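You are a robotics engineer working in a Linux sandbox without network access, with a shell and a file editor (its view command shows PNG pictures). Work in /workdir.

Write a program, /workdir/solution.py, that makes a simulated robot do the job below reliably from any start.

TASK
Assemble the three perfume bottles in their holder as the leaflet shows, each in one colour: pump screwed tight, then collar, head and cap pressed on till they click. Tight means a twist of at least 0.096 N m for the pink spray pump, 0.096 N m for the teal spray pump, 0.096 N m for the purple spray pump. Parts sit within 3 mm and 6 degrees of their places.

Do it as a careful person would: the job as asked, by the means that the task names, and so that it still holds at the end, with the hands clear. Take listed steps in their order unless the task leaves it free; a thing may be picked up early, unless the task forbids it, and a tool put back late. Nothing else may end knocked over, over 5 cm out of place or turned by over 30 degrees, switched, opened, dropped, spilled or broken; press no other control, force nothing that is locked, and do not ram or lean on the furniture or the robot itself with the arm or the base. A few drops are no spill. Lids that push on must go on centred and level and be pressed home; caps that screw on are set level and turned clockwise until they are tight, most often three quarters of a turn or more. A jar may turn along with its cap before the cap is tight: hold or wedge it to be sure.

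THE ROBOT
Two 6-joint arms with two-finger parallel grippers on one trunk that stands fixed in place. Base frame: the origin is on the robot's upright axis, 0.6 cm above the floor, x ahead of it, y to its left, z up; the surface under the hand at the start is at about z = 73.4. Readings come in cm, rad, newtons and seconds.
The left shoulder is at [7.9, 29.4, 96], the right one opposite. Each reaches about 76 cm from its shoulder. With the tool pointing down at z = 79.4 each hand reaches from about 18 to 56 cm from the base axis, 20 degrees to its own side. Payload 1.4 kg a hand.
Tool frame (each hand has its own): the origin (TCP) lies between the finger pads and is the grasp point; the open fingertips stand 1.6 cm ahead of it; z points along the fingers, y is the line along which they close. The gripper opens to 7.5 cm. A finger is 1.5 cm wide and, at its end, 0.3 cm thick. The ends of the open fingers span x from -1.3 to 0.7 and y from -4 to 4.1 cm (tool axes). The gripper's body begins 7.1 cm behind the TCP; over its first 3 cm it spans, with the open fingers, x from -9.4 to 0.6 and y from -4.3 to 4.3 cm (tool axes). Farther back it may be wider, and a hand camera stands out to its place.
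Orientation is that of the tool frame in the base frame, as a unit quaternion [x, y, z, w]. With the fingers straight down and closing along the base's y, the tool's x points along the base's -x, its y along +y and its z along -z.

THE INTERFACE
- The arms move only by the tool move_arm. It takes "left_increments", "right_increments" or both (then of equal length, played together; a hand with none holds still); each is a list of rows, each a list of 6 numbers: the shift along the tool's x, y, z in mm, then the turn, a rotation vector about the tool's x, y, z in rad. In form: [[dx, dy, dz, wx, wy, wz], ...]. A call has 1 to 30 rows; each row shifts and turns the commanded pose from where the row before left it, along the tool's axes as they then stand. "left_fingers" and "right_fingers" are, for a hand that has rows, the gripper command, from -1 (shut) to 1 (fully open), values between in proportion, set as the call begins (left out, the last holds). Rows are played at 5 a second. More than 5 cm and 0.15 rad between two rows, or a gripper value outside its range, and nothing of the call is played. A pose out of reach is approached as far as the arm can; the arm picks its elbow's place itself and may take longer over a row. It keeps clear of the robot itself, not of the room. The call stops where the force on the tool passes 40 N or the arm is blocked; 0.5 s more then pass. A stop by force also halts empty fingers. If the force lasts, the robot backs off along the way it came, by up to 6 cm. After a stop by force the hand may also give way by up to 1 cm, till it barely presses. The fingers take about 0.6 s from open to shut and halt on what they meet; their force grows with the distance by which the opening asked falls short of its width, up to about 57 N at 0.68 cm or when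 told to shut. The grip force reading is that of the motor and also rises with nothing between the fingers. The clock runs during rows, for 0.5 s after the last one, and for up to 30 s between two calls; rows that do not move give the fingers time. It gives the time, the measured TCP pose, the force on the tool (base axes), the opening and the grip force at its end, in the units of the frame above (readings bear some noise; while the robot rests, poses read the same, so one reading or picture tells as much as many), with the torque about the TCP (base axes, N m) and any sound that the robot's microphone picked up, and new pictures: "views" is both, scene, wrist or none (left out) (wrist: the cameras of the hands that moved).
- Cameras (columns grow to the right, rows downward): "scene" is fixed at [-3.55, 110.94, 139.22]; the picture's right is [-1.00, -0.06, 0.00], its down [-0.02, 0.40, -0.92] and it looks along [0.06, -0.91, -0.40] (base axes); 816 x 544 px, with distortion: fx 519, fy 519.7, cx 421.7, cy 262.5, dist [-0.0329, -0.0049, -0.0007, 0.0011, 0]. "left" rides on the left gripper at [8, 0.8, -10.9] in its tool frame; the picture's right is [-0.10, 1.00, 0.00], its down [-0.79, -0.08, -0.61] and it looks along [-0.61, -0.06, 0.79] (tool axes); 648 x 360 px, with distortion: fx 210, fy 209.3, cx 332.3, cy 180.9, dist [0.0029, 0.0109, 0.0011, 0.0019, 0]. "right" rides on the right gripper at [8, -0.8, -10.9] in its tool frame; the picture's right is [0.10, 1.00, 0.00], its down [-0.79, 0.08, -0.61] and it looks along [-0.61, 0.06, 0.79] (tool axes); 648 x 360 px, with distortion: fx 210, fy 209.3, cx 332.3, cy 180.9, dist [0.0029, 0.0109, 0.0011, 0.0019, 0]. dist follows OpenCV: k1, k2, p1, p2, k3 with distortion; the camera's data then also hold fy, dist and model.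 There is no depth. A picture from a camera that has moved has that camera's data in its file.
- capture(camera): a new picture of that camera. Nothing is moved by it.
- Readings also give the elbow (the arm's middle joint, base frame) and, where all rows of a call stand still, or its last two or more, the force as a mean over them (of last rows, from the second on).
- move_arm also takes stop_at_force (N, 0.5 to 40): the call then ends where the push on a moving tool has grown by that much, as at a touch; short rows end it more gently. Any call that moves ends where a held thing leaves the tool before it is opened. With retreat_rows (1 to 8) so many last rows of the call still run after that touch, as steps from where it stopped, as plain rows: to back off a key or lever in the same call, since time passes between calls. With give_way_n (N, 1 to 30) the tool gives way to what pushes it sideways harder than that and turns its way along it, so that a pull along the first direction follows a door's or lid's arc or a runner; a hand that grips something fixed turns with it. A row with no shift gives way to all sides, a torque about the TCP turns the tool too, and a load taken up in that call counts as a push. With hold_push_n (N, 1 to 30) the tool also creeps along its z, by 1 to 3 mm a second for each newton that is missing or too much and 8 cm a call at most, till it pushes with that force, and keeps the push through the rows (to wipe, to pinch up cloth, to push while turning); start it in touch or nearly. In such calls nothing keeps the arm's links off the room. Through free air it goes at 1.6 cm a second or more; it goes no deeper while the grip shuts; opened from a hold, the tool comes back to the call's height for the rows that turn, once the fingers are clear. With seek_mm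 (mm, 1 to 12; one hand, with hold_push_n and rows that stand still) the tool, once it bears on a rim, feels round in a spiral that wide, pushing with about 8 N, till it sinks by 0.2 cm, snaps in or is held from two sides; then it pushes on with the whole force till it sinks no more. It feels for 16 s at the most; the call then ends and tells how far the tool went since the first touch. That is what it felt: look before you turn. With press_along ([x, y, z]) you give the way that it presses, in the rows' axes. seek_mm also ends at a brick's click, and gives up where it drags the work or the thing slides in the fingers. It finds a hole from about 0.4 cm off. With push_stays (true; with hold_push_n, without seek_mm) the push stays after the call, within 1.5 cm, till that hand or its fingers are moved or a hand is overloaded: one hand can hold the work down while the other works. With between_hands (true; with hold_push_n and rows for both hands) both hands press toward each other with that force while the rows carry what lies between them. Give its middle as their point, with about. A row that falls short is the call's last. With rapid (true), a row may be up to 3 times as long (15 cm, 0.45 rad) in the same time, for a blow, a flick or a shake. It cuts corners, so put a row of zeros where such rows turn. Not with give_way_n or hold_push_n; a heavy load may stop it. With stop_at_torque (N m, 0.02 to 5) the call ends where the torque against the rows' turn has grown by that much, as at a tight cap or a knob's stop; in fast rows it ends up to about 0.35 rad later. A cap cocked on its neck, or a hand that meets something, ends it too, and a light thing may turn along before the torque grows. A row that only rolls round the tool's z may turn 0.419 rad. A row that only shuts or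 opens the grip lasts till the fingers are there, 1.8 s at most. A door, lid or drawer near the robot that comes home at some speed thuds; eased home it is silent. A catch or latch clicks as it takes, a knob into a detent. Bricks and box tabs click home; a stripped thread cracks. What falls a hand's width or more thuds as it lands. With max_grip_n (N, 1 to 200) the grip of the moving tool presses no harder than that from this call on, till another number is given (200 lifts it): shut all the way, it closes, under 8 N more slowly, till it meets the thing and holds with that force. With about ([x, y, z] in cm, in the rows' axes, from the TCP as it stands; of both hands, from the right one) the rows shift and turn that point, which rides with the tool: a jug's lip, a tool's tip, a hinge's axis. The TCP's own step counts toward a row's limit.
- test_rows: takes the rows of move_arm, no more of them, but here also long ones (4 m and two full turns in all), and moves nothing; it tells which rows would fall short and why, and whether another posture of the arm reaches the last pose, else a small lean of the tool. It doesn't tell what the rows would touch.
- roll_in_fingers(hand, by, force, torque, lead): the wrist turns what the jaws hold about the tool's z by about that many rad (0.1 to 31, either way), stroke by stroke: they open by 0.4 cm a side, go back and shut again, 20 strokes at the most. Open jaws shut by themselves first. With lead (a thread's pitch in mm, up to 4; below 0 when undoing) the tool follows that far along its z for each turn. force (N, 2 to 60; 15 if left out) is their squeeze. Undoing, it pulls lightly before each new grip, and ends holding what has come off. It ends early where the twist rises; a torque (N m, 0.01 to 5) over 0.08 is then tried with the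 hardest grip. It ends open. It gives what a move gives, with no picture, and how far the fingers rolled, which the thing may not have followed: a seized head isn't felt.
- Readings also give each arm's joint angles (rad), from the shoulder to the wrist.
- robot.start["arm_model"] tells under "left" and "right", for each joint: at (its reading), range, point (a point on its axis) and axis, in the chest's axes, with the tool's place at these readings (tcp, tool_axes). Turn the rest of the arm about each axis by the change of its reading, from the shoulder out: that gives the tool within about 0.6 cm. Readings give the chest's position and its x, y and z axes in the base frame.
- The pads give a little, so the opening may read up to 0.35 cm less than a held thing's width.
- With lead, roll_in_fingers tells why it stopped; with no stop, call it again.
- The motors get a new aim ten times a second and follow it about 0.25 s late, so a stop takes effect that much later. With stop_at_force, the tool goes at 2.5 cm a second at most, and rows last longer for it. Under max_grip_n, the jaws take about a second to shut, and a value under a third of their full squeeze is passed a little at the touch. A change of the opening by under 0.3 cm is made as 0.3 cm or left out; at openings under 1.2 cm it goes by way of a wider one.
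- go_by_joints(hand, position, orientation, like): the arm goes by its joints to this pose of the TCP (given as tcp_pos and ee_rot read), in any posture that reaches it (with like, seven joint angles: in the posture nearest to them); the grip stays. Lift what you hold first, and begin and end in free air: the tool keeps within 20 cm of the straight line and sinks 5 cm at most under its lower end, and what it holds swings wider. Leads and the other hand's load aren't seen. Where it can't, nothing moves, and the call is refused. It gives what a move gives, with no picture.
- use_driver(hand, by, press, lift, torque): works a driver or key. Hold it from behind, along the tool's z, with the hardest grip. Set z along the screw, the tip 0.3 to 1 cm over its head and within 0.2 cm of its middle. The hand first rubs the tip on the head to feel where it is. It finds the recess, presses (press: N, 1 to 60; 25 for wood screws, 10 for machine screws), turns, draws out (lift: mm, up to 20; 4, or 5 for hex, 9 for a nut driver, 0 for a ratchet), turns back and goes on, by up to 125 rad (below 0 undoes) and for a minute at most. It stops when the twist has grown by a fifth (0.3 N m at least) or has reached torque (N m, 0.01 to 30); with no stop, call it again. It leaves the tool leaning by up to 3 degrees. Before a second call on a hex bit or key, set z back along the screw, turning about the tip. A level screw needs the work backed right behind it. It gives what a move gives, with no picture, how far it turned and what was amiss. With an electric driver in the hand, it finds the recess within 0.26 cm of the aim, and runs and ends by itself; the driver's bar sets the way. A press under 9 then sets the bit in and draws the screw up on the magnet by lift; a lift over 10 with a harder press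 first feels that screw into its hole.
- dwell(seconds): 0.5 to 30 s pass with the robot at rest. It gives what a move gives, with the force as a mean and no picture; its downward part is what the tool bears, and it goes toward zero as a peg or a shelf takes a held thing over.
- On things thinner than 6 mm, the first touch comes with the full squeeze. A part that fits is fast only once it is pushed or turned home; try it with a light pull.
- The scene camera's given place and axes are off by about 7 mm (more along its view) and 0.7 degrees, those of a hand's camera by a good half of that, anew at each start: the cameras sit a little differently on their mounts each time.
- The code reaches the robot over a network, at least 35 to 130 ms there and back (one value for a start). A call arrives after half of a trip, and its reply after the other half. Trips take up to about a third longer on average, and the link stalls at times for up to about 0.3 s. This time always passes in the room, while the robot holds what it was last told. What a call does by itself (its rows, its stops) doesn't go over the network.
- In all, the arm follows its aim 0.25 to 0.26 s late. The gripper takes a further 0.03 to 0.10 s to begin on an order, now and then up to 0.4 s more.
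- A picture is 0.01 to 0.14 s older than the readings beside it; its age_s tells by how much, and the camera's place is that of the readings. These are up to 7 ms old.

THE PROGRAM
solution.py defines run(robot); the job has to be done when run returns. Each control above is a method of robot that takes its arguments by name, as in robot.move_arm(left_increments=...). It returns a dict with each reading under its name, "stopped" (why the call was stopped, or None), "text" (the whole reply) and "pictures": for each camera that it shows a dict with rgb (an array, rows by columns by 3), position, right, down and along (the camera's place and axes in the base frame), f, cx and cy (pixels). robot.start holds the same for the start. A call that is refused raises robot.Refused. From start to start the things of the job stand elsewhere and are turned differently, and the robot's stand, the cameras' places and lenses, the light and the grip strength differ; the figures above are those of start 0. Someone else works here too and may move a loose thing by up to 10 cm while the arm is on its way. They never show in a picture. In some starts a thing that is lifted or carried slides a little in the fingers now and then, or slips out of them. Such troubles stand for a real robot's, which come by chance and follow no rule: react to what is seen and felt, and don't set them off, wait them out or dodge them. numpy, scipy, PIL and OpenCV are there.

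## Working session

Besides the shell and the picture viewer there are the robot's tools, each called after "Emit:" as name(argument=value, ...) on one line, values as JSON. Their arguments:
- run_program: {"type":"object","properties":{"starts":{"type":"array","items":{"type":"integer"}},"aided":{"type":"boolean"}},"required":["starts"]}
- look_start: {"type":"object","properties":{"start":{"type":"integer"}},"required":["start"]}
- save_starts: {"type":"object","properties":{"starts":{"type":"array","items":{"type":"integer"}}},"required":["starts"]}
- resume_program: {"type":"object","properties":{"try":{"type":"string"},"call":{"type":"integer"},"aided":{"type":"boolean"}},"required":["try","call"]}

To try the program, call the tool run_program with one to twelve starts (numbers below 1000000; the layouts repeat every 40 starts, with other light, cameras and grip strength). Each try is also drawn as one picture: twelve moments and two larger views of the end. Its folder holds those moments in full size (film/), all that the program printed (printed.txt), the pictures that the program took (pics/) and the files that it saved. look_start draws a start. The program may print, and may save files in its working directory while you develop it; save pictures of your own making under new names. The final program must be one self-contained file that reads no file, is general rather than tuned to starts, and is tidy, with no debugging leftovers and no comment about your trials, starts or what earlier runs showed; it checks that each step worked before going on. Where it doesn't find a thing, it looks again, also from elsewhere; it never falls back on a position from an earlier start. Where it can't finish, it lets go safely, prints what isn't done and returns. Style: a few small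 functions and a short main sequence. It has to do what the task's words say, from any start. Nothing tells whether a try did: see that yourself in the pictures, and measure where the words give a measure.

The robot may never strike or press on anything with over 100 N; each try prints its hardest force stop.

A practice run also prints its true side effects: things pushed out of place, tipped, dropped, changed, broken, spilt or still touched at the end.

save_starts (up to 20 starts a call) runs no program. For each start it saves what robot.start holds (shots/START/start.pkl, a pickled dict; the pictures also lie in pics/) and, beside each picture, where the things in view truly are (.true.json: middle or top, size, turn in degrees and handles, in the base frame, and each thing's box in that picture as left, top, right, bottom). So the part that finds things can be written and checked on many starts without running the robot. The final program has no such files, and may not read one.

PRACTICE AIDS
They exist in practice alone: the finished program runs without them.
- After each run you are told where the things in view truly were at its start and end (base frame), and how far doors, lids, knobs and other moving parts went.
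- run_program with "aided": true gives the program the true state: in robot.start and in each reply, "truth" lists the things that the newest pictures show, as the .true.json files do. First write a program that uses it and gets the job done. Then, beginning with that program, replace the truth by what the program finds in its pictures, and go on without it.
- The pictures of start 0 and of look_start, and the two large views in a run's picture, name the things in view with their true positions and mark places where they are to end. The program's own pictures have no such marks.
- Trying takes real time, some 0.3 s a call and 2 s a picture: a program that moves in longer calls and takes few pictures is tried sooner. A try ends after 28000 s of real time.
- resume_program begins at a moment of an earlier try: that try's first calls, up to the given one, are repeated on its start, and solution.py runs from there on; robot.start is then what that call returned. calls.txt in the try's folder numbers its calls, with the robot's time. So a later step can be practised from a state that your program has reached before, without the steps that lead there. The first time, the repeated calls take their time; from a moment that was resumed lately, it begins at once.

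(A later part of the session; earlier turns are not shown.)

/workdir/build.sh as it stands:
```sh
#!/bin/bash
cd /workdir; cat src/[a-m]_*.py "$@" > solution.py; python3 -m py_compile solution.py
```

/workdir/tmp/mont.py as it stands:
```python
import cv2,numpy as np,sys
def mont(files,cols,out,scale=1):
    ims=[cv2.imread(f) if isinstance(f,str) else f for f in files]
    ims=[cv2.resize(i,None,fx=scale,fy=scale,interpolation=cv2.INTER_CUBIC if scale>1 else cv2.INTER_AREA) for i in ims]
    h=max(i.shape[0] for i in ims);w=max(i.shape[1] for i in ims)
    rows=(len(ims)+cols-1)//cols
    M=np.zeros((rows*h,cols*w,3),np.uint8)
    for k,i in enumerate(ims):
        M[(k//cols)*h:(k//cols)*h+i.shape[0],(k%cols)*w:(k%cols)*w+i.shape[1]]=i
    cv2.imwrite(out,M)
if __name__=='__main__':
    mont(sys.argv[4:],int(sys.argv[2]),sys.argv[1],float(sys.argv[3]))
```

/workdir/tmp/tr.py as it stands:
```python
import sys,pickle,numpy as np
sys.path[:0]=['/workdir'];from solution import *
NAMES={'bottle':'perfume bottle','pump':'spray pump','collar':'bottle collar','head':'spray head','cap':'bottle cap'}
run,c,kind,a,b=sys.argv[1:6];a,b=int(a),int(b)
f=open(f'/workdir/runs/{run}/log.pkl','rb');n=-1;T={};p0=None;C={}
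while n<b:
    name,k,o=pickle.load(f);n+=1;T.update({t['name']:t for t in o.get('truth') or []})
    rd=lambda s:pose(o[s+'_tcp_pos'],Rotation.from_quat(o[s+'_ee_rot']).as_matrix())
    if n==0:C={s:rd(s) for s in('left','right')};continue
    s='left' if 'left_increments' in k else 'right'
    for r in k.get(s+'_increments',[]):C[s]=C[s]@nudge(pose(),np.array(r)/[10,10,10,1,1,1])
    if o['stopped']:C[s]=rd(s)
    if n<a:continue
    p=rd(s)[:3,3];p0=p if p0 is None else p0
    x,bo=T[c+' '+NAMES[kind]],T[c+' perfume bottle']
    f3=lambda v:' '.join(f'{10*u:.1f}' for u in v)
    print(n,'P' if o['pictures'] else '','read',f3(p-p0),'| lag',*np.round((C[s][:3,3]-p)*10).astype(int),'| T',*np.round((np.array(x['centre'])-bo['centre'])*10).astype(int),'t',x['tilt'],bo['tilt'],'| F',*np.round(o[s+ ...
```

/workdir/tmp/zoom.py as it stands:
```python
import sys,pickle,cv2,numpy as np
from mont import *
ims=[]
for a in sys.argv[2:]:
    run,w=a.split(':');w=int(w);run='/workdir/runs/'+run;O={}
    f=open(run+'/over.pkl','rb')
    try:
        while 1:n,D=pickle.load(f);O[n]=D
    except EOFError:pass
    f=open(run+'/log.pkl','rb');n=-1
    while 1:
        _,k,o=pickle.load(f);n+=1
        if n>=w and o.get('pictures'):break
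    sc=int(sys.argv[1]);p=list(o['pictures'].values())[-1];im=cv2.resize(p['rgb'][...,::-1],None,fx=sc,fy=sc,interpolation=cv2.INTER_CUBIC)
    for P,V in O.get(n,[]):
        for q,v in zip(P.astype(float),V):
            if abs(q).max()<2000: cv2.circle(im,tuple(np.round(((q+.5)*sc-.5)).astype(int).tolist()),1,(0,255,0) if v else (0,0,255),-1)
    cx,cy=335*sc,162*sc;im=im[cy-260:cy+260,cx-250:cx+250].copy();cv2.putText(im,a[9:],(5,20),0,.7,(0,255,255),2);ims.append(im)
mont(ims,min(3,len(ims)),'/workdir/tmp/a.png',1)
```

View /workdir/tmp/a.png

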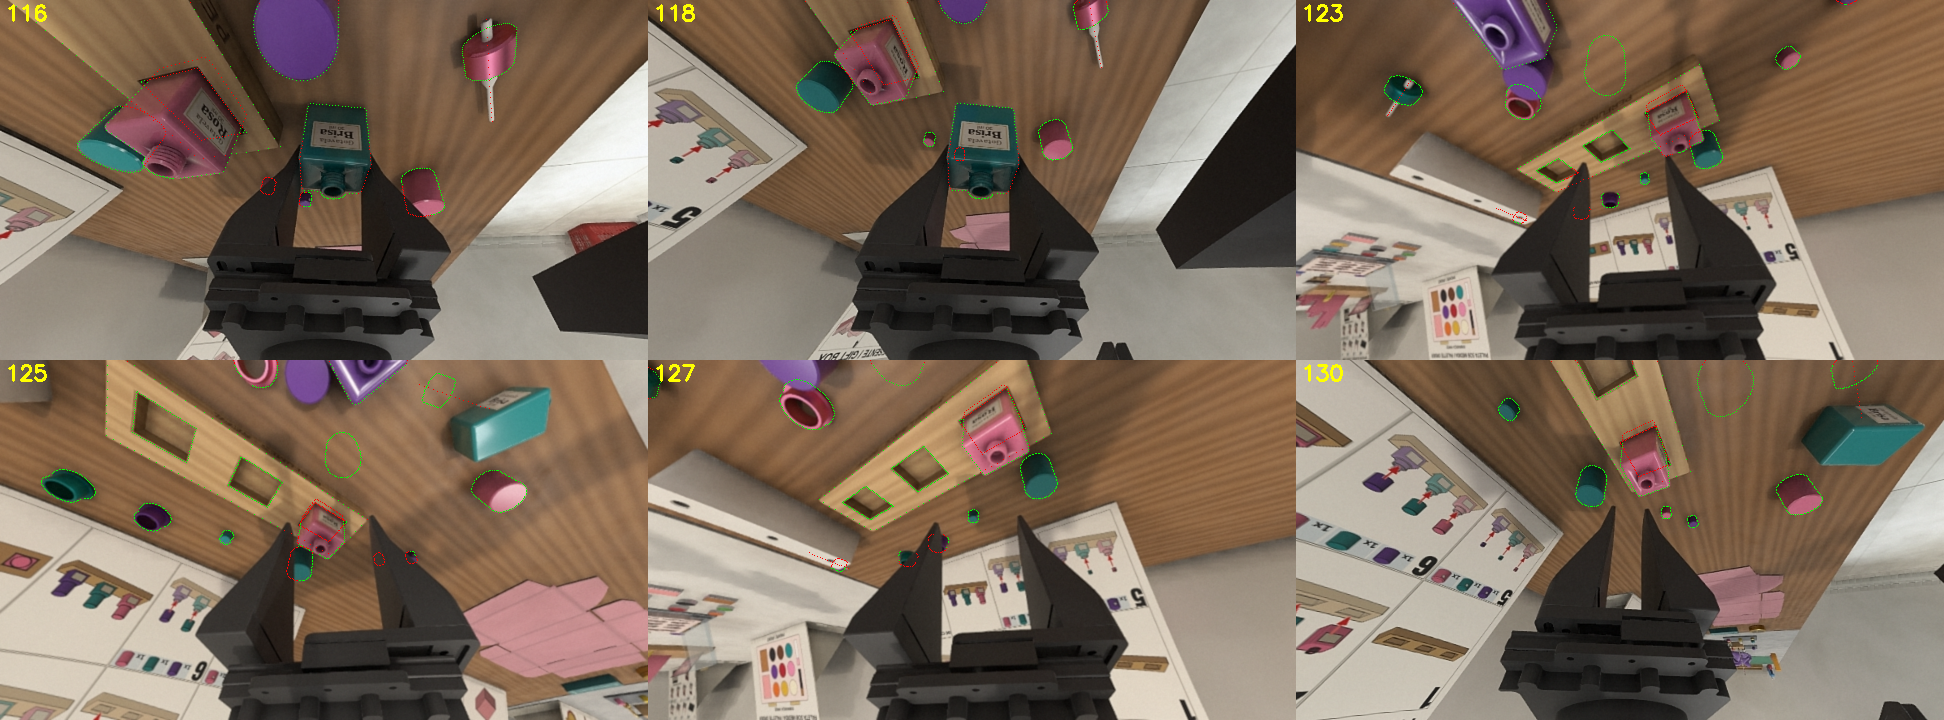

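```bash
cd /workdir && n(){ awk -F'[][]' -v a=$2 -v b=$3 '$2>=a && $2<=b' runs/$1/notes.txt | cut -c1-135 | grep -v -E "heard|found"; echo; }; n 032_start15 42 460; n 032_start34 170 340; n 032_start31 440 520; n 032_start32 215 300; n 032_start33 430 920 | awk 'NR<9 || NR>16'; grep -l "lower.* 1[34]\.. T \[[0-9.]*, " runs/032*/notes.txt; n 030_start0 112 150
```

```text
[42]   plan pink pump 2.6 left [31.84  1.15  1.1 ] lean 18 rel -72 w 0.3
[51]   low {'pink bottle': (0.02, np.int64(3))}
[53]   low {'pink bottle': (0.03, np.int64(4))}
[55]   low {'pink bottle': (0.01, np.int64(5))}
[57]   low {'pink bottle': (0.0, np.int64(6))}
[57]   picked 0.16 29.6 [-0.08 -0.01 -0.01 -0.   -0.    0.  ]
[59]   low {'pink bottle': (0.0, np.int64(7))}
[61]   low {'pink bottle': (0.0, np.int64(8))}
[84]   lower 0.5 -0.6 -2.7 T [-22.  -11.9] top 2.5 yaw 42.0 tilt 88 btilt 0
[87]   low {'pink bottle': (0.01, np.int64(9))}
[89]   low {'pink bottle': (0.01, np.int64(10))}
[91]   low {'pink bottle': (0.0, np.int64(11))}
[91]   plan teal pump 4.7 right [ 29.76 -16.76   1.2 ] lean 0 rel -90 w 2.06
[114]   picked 2.01 24.4 [ 0.11  0.   -0.04  0.   -0.    0.01]
[140]   lower -0.5 0.2 -1.9 T [-15.7 -35. ] top 2.5 yaw 45.0 tilt 90 btilt 0
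[147] SEARCH pink bottle
[153] ADVANCE pink bottle [54.42 12.44  3.11] up 1.00 cpu 42
[153]   plan pink bottle 6.6 left seat lean 24 rel 24 w 4.16
[169]   low {'pink bottle': (0.42, 0)}
[169]   picked 4.17 25.8 [-0.24  0.01 -0.08  0.   -0.01  0.  ]
[211]   lower 1.4 -0.3 -0.1 T [51.6, -0.5, 78.3] tilt 2
[218] ADVANCE teal bottle [45.94 17.55  3.09] up 1.00 cpu 44
[218]   plan teal bottle 5.9 left seat lean 36 rel 36 w 4.16
[233]   low {'teal bottle': (0.43, 0)}
[233]   picked 4.17 25.5 [-0.18 -0.02  0.02  0.    0.01 -0.  ]
[235]   low {'teal bottle': (0.38, 0)}
[237]   low {'teal bottle': (0.37, 0)}
[239]   low {'teal bottle': (0.4, 0)}
[262]   lower 0.5 -0.2 3.6 T [49.8, -8.8, 78.3] tilt 0
[263] PRINT Trying again, since the teal bottle hangs askew.
[293]   lower 0.8 -0.6 -0.9 T [35.1, 8.6, 77.7] tilt 1
[300] ADVANCE teal bottle [35.11  8.59  3.25] up 1.00 cpu 48
[300]   plan teal bottle 6.6 right seat lean 18 rel 18 w 4.16
[315]   picked 4.17 22.3 [-0.01  0.01 -0.01  0.   -0.01  0.  ]
[354]   lower -0.3 0.1 2.8 T [49.8, -8.7, 78.3] tilt 1
[355] PRINT Trying again, since the teal bottle hangs askew.
[382]   lower 0.2 0.3 2.0 T [35.0, 8.6, 77.8] tilt 3
[389] ADVANCE purple bottle [45.24 10.24  3.14] up 1.00 cpu 50
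[389]   plan purple bottle 6.0 right seat lean 30 rel 30 w 3.36
[410]   picked 3.38 25.8 [-0.06  0.02 -0.07  0.    0.   -0.  ]
[446]   lower 0.1 0.5 1.0 T [48.1, -17.2, 78.3] tilt 1
[453] ADVANCE teal bottle [34.71  8.81  3.09] up 1.00 cpu 53
[453]   plan teal bottle 6.6 right seat lean 18 rel 18 w 3.36

[184]   lower 0.3 0.2 0.5 T [45.8, 23.9, 78.4] tilt 2
[191] ADVANCE teal bottle [57.3  27.81  3.12] up 1.00 cpu 48
[191]   plan teal bottle 6.7 left seat lean 18 rel 18 w 4.16
[206]   picked 4.18 22.0 [ 0.05 -0.01 -0.02 -0.   -0.01  0.  ]
[238]   lower -0.1 -0.7 3.6 T [50.0, 16.5, 78.4] tilt 1
[239] PRINT Trying again, since the teal bottle hangs askew.
[260]   lower -0.1 -0.4 0.6 T [37.8, -2.1, 77.8] tilt 1
[267] ADVANCE purple bottle [36.61 40.01  3.13] up 1.00 cpu 50
[267]   plan purple bottle 6.3 left seat lean 24 rel 24 w 3.36
[282]   picked 3.38 22.3 [ 0.07 -0.02 -0.07 -0.   -0.    0.  ]
[318]   lower 0.7 -0.6 -0.3 T [54.4, 9.2, 78.4] tilt 1
[325] ADVANCE teal bottle [37.98 -2.29  3.05] up 1.00 cpu 52
[325]   plan teal bottle 6.7 left seat lean 12 rel 12 w 4.16
[340]   picked 4.18 21.2 [-0.02 -0.01 -0.11 -0.   -0.01  0.  ]

[492]   stroke True 19.5 [-0.    0.    5.19] T [0. 0.] top 7.7 yaw 128.0 tilt 0 btilt 0
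[499] SEARCH pink bottle
[507] ADVANCE teal pump [ 31.32 -45.71   1.12] up 0.01 cpu 53
[507]   plan teal pump 5.5 right seat lean -24 rel 66 w 2.06

[217]   lower 0.5 0.9 -0.4 T [43.7, -4.2, 77.0] tilt 1
[224] ADVANCE pink pump [36.13 -5.77  1.06] up -0.03 cpu 35
[224]   plan pink pump 4.4 left seat lean 24 rel -66 w 2.06
[246]   picked 2.01 24.2 [-0.26 -0.02  0.1  -0.01 -0.01  0.01]
[248]   low {'pink pump': (0.34, 0)}
[250]   low {'pink pump': (0.18, 0)}
[250] PRINT Trying again, since the pink pump has shifted in the jaws.
[252]   low {'pink pump': (0.41, 0)}
[278]   lower 0.9 -0.7 -1.0 T [-11.6 -21.2] top 1.9 yaw 149.0 tilt 87 btilt 0
[285] ADVANCE pink pump [30.82 -7.42  0.98] up -0.00 cpu 39
[285]   plan pink pump 6.9 right [ 24.7  -10.73   1.11] lean 0 rel 90 w 2.06

[432]   stroke True 19.4 [-0.    0.    5.23] T [0. 0.] top 7.7 yaw -136.0 tilt 0 btilt 0
[439] ADVANCE teal pump [30.4  13.43  1.02] up 0.01 cpu 52
[439]   plan teal pump 5.5 left seat lean -23 rel 66 w 2.06
[455]   low {'teal pump': (0.38, 0)}
[455]   picked 2.01 24.1 [-0.01  0.    0.03 -0.01 -0.    0.01]
[457]   low {'teal pump': (0.28, 0)}
[457]   REFIT teal pump [0.28 0.93] [ 0.06 -0.03 -0.05 -0.05 -0.08  0.  ]
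[488]   lower -2.0 2.1 31.6 T [-0.3  0.3] top 10.5 yaw 163.0 tilt 1 btilt 13
[762]   lower 1.1 -0.7 16.3 T [-0.1  0.1] top 8.6 yaw 163.0 tilt 6 btilt 6
[793]   lower 1.7 -0.8 15.6 T [-0.2  0.1] top 8.6 yaw 163.0 tilt 6 btilt 6
[820]   lower 1.0 -0.5 15.3 T [-0.2  0.1] top 8.6 yaw 163.0 tilt 6 btilt 5
[847]   lower 0.9 -0.3 15.2 T [-0.2  0.1] top 8.6 yaw 163.0 tilt 6 btilt 5
[886]   lower 0.6 -0.5 16.4 T [-0.1  0. ] top 8.6 yaw 163.0 tilt 5 btilt 5

runs/032_start13/notes.txt
[112]   ! {'stopped': 'stopped in row 5 (left hand): the held thing left the tool; the commanded pose is now the measured one', 'stoppe
[112] PRINT Trying again, since the left arm was stopped: stopped in row 5 (left hand): the held thing left the tool; the commanded pos
[114] SEARCH pink bottle
[118] ADVANCE pink bottle [54.78 11.64  1.68] up 0.00 cpu 47
[118]   plan pink bottle 5.4 left [ 24.51 -12.08   1.75] lean 36 rel 126 w 4.16
[134]   picked 4.17 22.6 [-0.01 -0.02 -0.09 -0.   -0.   -0.  ]
[136]   low {'pink bottle': (0.42, 0)}
[138]   low {'pink bottle': (0.35, 0)}
```

```bash
cd /workdir && ./build.sh; python3 tmp/tr.py 032_start33 teal pump 459 490 | awk 'NR%2==1'; awk -F'[][]' '$2>=488 && $2<=1040' runs/032_start33/notes.txt | cut -c1-135 | awk 'NR<5|| NR>14'; cd tmp; python3 zoom.py 3 032_start33:455 032_start33:457 032_start33:461 032_start33:466 032_start33:495 032_start32:250
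```

```text
459 P read 0.0 0.0 0.0 | lag 1 -1 1 | T -3 3 74 t 4 0 | F -1 0 0 
461  read 1.8 -2.8 -0.3 | lag -1 -1 -2 | T 0 1 73 t 4 0 | F 0 1 1 
463  read 0.0 -2.9 -3.4 | lag 0 0 -2 | T -2 1 70 t 4 0 | F 0 0 2 
465  read -0.6 -2.5 -5.9 | lag 0 0 -1 | T -2 2 68 t 4 0 | F 0 1 0 
467  read 0.3 -2.7 -8.5 | lag -1 0 -1 | T -2 1 65 t 4 0 | F 0 1 2 
469  read 0.5 -2.3 -8.7 | lag -1 0 -3 | T -2 0 65 t 4 0 | F 2 -3 -1 
471  read 0.4 -2.2 -9.0 | lag -1 1 -3 | T -2 0 65 t 4 0 | F 0 -1 2 
473  read 0.4 -2.2 -9.0 | lag -1 1 -4 | T -2 0 65 t 4 0 | F -1 0 2 
475  read 1.0 -2.1 -9.3 | lag -1 2 -4 | T -2 1 64 t 4 0 | F -1 1 1 
477  read 1.0 -2.1 -9.3 | lag -2 2 -4 | T -2 1 64 t 4 0 | F 0 0 0 
479  read 1.5 -1.9 -9.9 | lag -2 3 -6 | T -1 1 64 t 4 0 | F -1 0 1 
481  read 1.6 -1.2 -13.2 | lag -4 2 -5 | T -1 0 60 t 4 1 | F 0 -1 1 
483  read 1.2 -1.1 -15.1 | lag -4 2 -6 | T -2 1 58 t 4 1 | F 0 -1 1 
485  read 1.2 -0.9 -17.6 | lag -4 2 -7 | T -2 0 55 t 4 1 | F 0 -1 -1 
487  read 0.0 -1.3 -21.8 | lag -3 2 -6 | T -3 1 38 t 2 7 | F 0 -1 1 
489  read 1.2 -1.4 -32.9 | lag -3 0 -4 | T -1 3 28 t 2 9 | F 0 0 3 
[488]   lower -2.0 2.1 31.6 T [-0.3  0.3] top 10.5 yaw 163.0 tilt 1 btilt 13
[513]   lower 0.3 -0.4 15.6 T [-0.1  0.1] top 8.6 yaw 163.0 tilt 6 btilt 6
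[542]   lower 1.6 -0.4 15.5 T [-0.2  0.1] top 8.6 yaw 163.0 tilt 6 btilt 6
[571]   lower 0.1 -0.4 15.3 T [-0.1  0.1] top 8.6 yaw 163.0 tilt 6 btilt 6
[942]   lower 3.3 -2.4 0.1 T [-0.1  0. ] top 8.3 yaw 162.0 tilt 1 btilt 1
[949] ADVANCE teal pump [42.51  9.77  7.13] up 1.00 cpu 59
[949]   strokes left 15 18
[1033]   stroke True 19.5 [-0.    0.    5.33] T [0. 0.] top 7.7 yaw 158.0 tilt 0 btilt 0
[1040] ADVANCE purple pump [29.19 21.44  1.11] up -0.00 cpu 62
[1040]   plan purple pump 6.6 left [22.36 23.06  1.01] lean 6 rel -84 w 2.06
```

View /workdir/tmp/a.png

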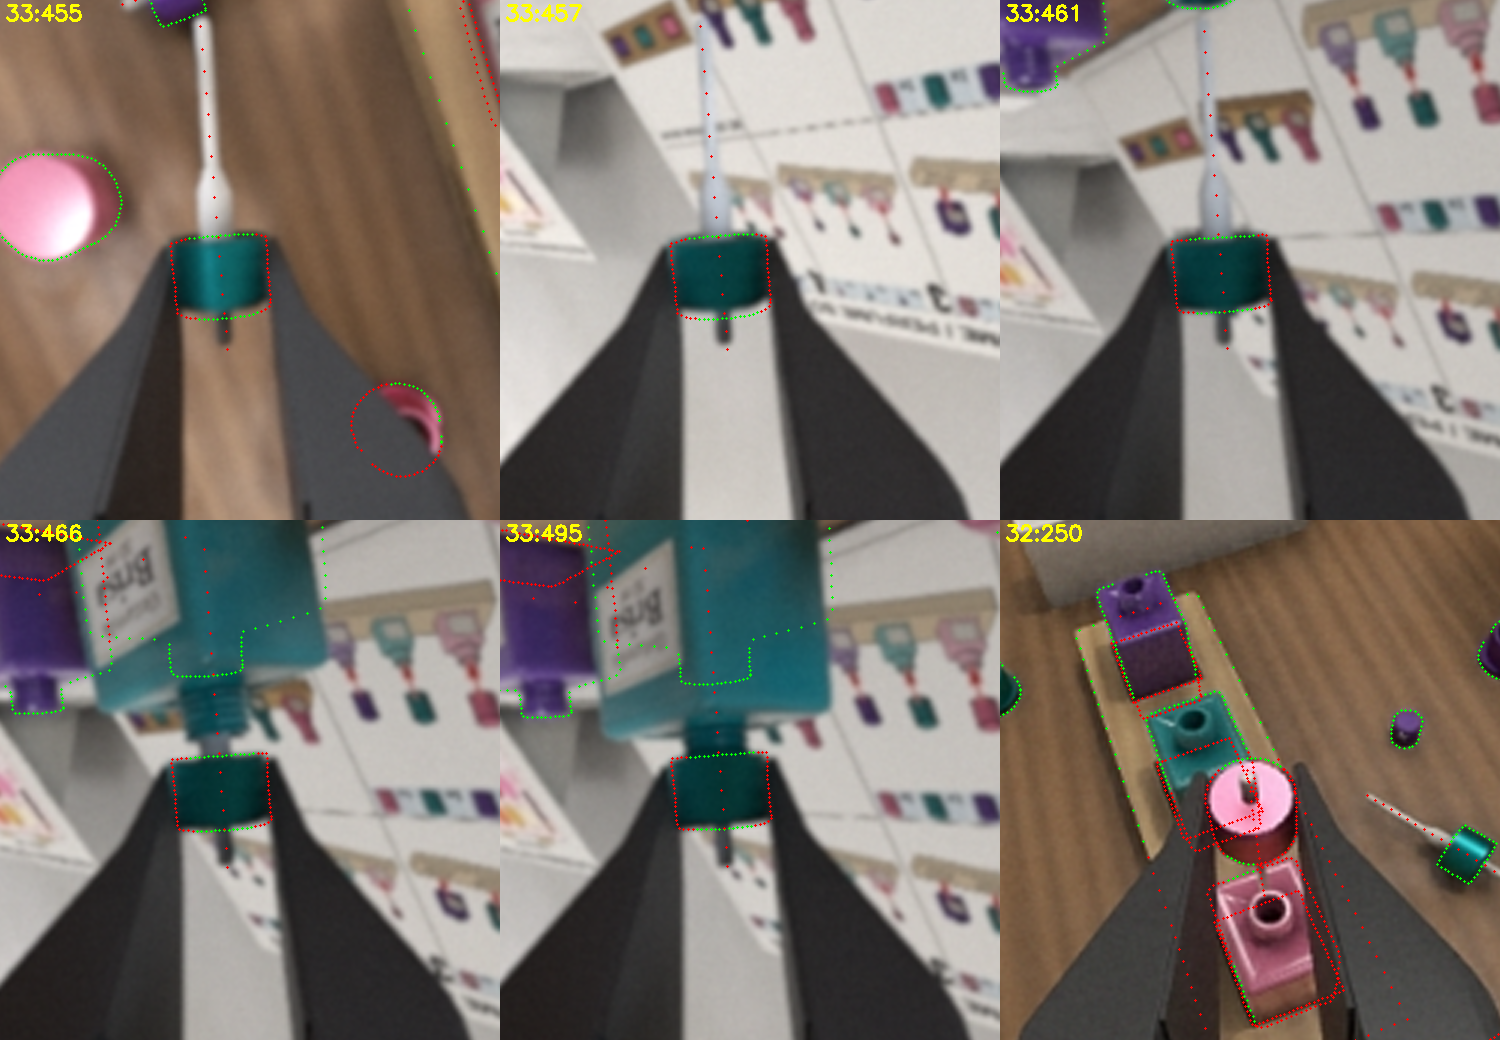

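```bash
cd /workdir && wc -l src/*.py && cat src/e_arm.py
```

```text
  155 src/a_geom.py
  127 src/b_things.py
  281 src/c_vision.py
  146 src/d_world.py
   83 src/dev_log.py
  226 src/e_arm.py
  255 src/f_find.py
  232 src/g_plan.py
  316 src/h_handle.py
  186 src/i_job.py
 2007 total

# ---------------------------------------------------------------- arms

# An arm's errors, six numbers a row: shift of the tool (x, y) with height and turn of the base, joint offsets,
# sag per torque, backlash, twist of the tool, and a twist that is new in each posture.
USUAL_ERRORS = np.array([[0.2, 0, -74.0, 0, -0.016, 0], [0] * 6, [0, 0.0009, 0.0004, 0.011, 0.018, 0],
                         [0.0022, 0.0004, 0.0003, 0.0004, 0.0007, 0.0007], [0] * 6, [0] * 6])
ERROR_DOUBTS = np.array([[0.4, 0.4, 1.0, 0.004, 0.006, 0.003], [0.012, 0.015, 0.015, 0.055, 0.04, 0.045],
                         [0, 0.001, 0.002, 0.004, 0.006, 0.004], [0.0005] * 6,
                         [0.3, 0.3, 0.3, 0.008, 0.012, 0.025], [0.04] * 3 + [0.0015] * 3])
ERROR_DRIFT = np.array([[0.02] * 3 + [0.0004] * 3, [0.0006] * 6] + [[0] * 6] * 4)
ASTRAY = np.array([[0.5] * 3 + [0] * 3, [0.012] * 6] + [[0] * 6] * 4)  # doubt about an arm whose picture doesn't fit
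# Most of the shift makes up for the joint offsets in a middle posture, and it turns no joint by more than this.
MIDDLE_TWISTS, MOST_SHIFTING = joint_twists(np.array([0, 0.2, 0.15, 1.22, 0, 0]))[:2], 0.16
STIFFNESS = np.array([80, 80, 80, 10, 10, 10])  # N m per rad
BEAM_MIDDLE, BEAM_HALF = np.array([0, 0, 83.3]), np.array([16.3, 43, 4.3])  # carries the shoulders; base frame
SHOULDER_HALF = np.array([7.0, 7.0, 6.0])


class Trouble(Exception):
    """A step has not worked."""


class Posture:
    """Joint angles, the side of its backlash that each joint rests on, and the torques on them."""

    def __init__(self, joints, lash):
        self.joints, self.lash, self.torques = joints, lash, weight_torques(joints)


class Arm:
    """One arm: its readings, its command and where its hand truly is."""

    def __init__(self, robot, side, world):
        self.robot, self.side, self.world = robot, side, world
        self.shoulder = SHOULDERS[side]
        self.errors = USUAL_ERRORS.copy()
        self.posture = self.picture = None
        self.slack = np.zeros(6)  # by which the joints trail their command in free air
        self.clicks = 0
        self.tried = []  # hand poses that have been worked at since the last success
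        self.least_opening = 0  # below which the jaws have lost what they held
        world.doubt(self, ERROR_DOUBTS.ravel())
        self.read(robot.start)
        self.command = self.reading
        data = robot.start["pictures"][side]
        axes = Rotation.from_matrix(np.transpose([data["right"], data["down"], data["along"]])).as_matrix()
        self.mount = inv(self.reading) @ pose(data["position"], axes)

    @property
    def held(self):
        return next((thing for thing in self.world.things.values() if thing.arm is self), None)

    def read(self, reply):
        self.reply = reply
        axes = Rotation.from_quat(reply[f"{self.side}_ee_rot"]).as_matrix()
        self.reading = pose(reply[f"{self.side}_tcp_pos"], axes)
        self.opening, self.squeeze = reply[f"{self.side}_gripper_width"], reply[f"{self.side}_finger_force"]
        self.force, self.moment = (np.array(reply[f"{self.side}_{name}"]) for name in ("ft_force", "moment"))
        self.clicks += any(sound in str(reply.get("heard")) for sound in ("snap", "click"))
        joints = solve_joints(shifted(self.reading, -self.shoulder))[0]
        lash = np.clip(self.posture.lash - (joints - self.posture.joints) / 0.0022, -1, 1) if self.posture else 0 * joints
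        self.take(Posture(joints, lash))

    def take(self, posture):
        """Go over to another posture; the farther off it is, the less the known errors hold."""
        way = norm(posture.joints - self.posture.joints) if self.posture else 0
        kept = 0.9 * np.exp(-way / 0.3)
        self.errors = np.vstack([self.errors[:5], kept * self.errors[5]])
        self.world.fade(self.world.slots[self][-6:], kept)
        drift = ERROR_DRIFT * np.sqrt(way)
        drift[5] = ERROR_DOUBTS[5] * np.sqrt(1 - kept ** 2)
        self.world.doubt(self, drift.ravel())
        self.posture = posture
        self.hand = self.true_hand(posture)

    def correct(self, step):
        self.errors = self.errors + step.reshape(6, 6)
        self.hand = self.true_hand(self.posture)

    @property
    def base(self):
        return nudge(pose(self.shoulder), self.errors[0] * [0, 0, 1, 1, 1, 1])

    def shifting(self, joints):
        """The joint errors that shift the tool, and their rates per shift."""
        rates, shift = shifting_rates(joints), self.errors[0, :2] - MIDDLE_TWISTS @ self.errors[1]
        rates = rates / np.maximum(np.abs(rates @ shift).max(-1) / MOST_SHIFTING, 1)[..., None, None]
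        return rates @ shift, rates

    def joint_errors(self, joints, torques):
        return self.shifting(joints)[0] + self.errors[1] + self.errors[2] * torques

    def true_joints(self, posture):
        return posture.joints + self.joint_errors(posture.joints, posture.torques) + self.errors[3] * posture.lash

    def true_hand(self, posture):
        return nudge(self.base @ link_frames(self.true_joints(posture))[6] @ nudge(pose(), self.errors[4]), self.errors[5])

    def error_slopes(self, posture):
        hand, twists = self.true_hand(posture), joint_twists(self.true_joints(posture))
        shifts = twists @ self.shifting(posture.joints)[1]
        return np.hstack([shifts, lever(hand[:3, 3] - self.base[:3, 3])[:, 2:], twists - shifts @ MIDDLE_TWISTS,
                          twists * posture.torques, twists * posture.lash, np.kron(np.eye(2), hand[:3, :3]), np.eye(6)])

    def joints_for(self, hands, torques=None, rounds=1):
        """Joint readings that bring the hand to true poses, and their room to the limits."""
        joints = true = solve_joints(inv(self.base) @ hands @ inv(nudge(pose(), self.errors[4])))[0]
        for _ in range(rounds):
            joints = true - self.joint_errors(joints, self.posture.torques if torques is None else torques)
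        return joints, np.minimum(np.minimum(joints - LOWEST, HIGHEST - joints).min(-1), true[..., 2] - LOWEST[2])

    def exact_joints(self, hand):
        return self.joints_for(hand, weight_torques(self.joints_for(hand)[0]), 4)[0]

    def hands_at(self, joints):
        true = joints + self.joint_errors(joints, self.posture.torques)
        return self.base @ link_frames(true)[6] @ nudge(pose(), self.errors[4])

    def balls(self, hands, opening):
        """The hand, its wrist motor and its forearm at these poses as balls, and their room to the robot's body."""
        balls = hand_balls(opening)
        elbow, wrist, tool = shifted(link_frames(self.joints_for(hands)[0])[[2, 4, 6]], self.shoulder)
        centres = np.hstack([apply(tool, balls[:, :3]), apply(wrist, np.array([6.5 * Z])),
                             apply(elbow, np.linspace(LINKS[3], [6, 0, 6], 4))])
        radii = np.tile(np.r_[balls[:, 3], [4.3] * 5], (len(hands), 1))
        room = np.minimum(box_distance(centres - BEAM_MIDDLE, BEAM_HALF), box_distance(centres - self.shoulder, SHOULDER_HALF))
        return np.dstack([apply(hands @ inv(tool), centres), radii]), (room - radii).min(1)

    def rows_to(self, command):
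        """Advance the command to a pose by as few rows as may be, rounded as the robot rounds them."""
        twist = gap(self.command, command)
        for left in range(int(max(norm(twist[:3]) / 4.8, norm(twist[3:]) / 0.145)), -1, -1):
            step = gap(pose(), inv(self.command) @ command) / (left + 1)
            step = np.r_[step[:3].round(2), step[3:].round(3)]
            self.command = self.command @ nudge(pose(), step)
            yield (step * [10, 10, 10, 1, 1, 1]).round(3).tolist()

    def play(self, commands, opening=None, **options):
        """Send commanded poses."""
        if opening is not None:
            options[f"{self.side}_fingers"] = float(np.clip(2 * opening / FULL_OPENING - 1, -1, 1))
        rows = [row for command in commands for row in self.rows_to(command)]
        for first in range(0, len(rows), 30):
            try:
                self.read(self.robot.move_arm(**{f"{self.side}_increments": rows[first:first + 30]}, **options))
                stopped = self.reply["stopped"]
            except self.robot.Refused as refusal:
                stopped = refusal
            if stopped or "out of reach" in self.reply["text"]:
                self.command = self.reading
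            if stopped:
                raise Trouble(f"the {self.side} arm was stopped: {stopped}")
            if self.held and self.opening < self.least_opening:
                raise Trouble(f"the {self.held} has slipped out")

    def snap(self):
        """Come to rest and take a picture."""
        self.play([self.command], views="wrist")
        self.picture = Picture(self.reply["pictures"][self.side], self)
        return self.picture

    def look(self):
        """Correct the model by a new picture. Gives, for things in view, the share of outline that fits."""
        shares = self.world.observe(self.snap())
        landmarks = [thing for thing in shares if not thing.arm]
        return self.world.refit(self.picture, shares, landmarks if len(landmarks) > 1 else [], self, ASTRAY.ravel())

    def aim(self):
        """The joint angles that are commanded now."""
        return solve_joints(shifted(self.command, -self.shoulder))[0]

    def change_to(self, hand):
        """The change of the joint angles that takes the hand to a true pose."""
        return self.exact_joints(hand) - self.exact_joints(self.hand)

    def drive(self, path, **options):
        self.play(list(shifted(link_frames(np.array(path))[6], self.shoulder)), **options)

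    def slide(self, hand, step=1.0, **options):
        """Move the hand straight to a true pose, by changing the command as much as the hand is off."""
        twist, aim = gap(self.hand, hand), self.aim()
        count = int(max(norm(twist[:3]) / step, norm(twist[3:]) / (0.05 * step))) + 1
        self.drive([aim + self.change_to(nudge(self.hand, twist * (k + 1) / count)) for k in range(count)], **options)

    def strain(self, force):
        """The change of the command that makes the blocked hand push down with a force."""
        return joint_twists(self.true_joints(self.posture))[2] * -force / 100 / STIFFNESS

    def relax(self):
        """Stop pushing."""
        self.drive(np.linspace(self.aim(), self.posture.joints + self.slack, 4)[1:])

    def settle(self, hand, within=0.06, tries=8):
        """Correct the command until the hand rests at a true pose."""
        for _ in range(tries):
            if norm(gap(self.hand, hand) * [1, 1, 0.7, 3, 3, 3]) < within:
                break
            self.drive([self.aim() + 0.7 * self.change_to(hand)])
            if norm(gap(self.command, self.reading)[:3]) > 3.5:
                self.relax()
                raise Trouble(f"something is in the {self.side} hand's way")

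    def joint_path(self, waypoints, pace=1.0):
        """Joint angles through the waypoints, in steps that one row can take."""
        path = []
        for start, end in zip(waypoints, waypoints[1:]):
            tools = link_frames(np.linspace(start, end, 9))[6]
            steps = inv(tools[:-1]) @ tools[1:]
            size = max(norm(steps[:, :3, 3], axis=1).max() / 3.0, norm(rotvec(steps[:, :3, :3]), axis=1).max() / 0.12)
            path += list(np.linspace(start, end, int(8 * size / pace) + 2)[1:])

    def follow(self, waypoints, pace=1.0, **options):
        self.drive(self.joint_path([self.aim(), *waypoints], pace), **options)

    def calibrate_mount(self, pictures):
        """Place the camera against the fingers by where it sees their tips."""
        rays = [self.mount[:3, :3] @ pictures[0].ray(tip) for tip in fingertip_pixels(pictures)]
        first, second = (ray / ray[2] for ray in rays)
        position = OPEN_TIP * [1, 0, 1] - (first + second) * OPEN_TIP[1] / norm(second - first)
        if norm(position - self.mount[:3, 3]) < 1.8:
            self.mount[:3, 3] = position
        for picture in pictures:
            picture.free = picture.beside_gripper()
```

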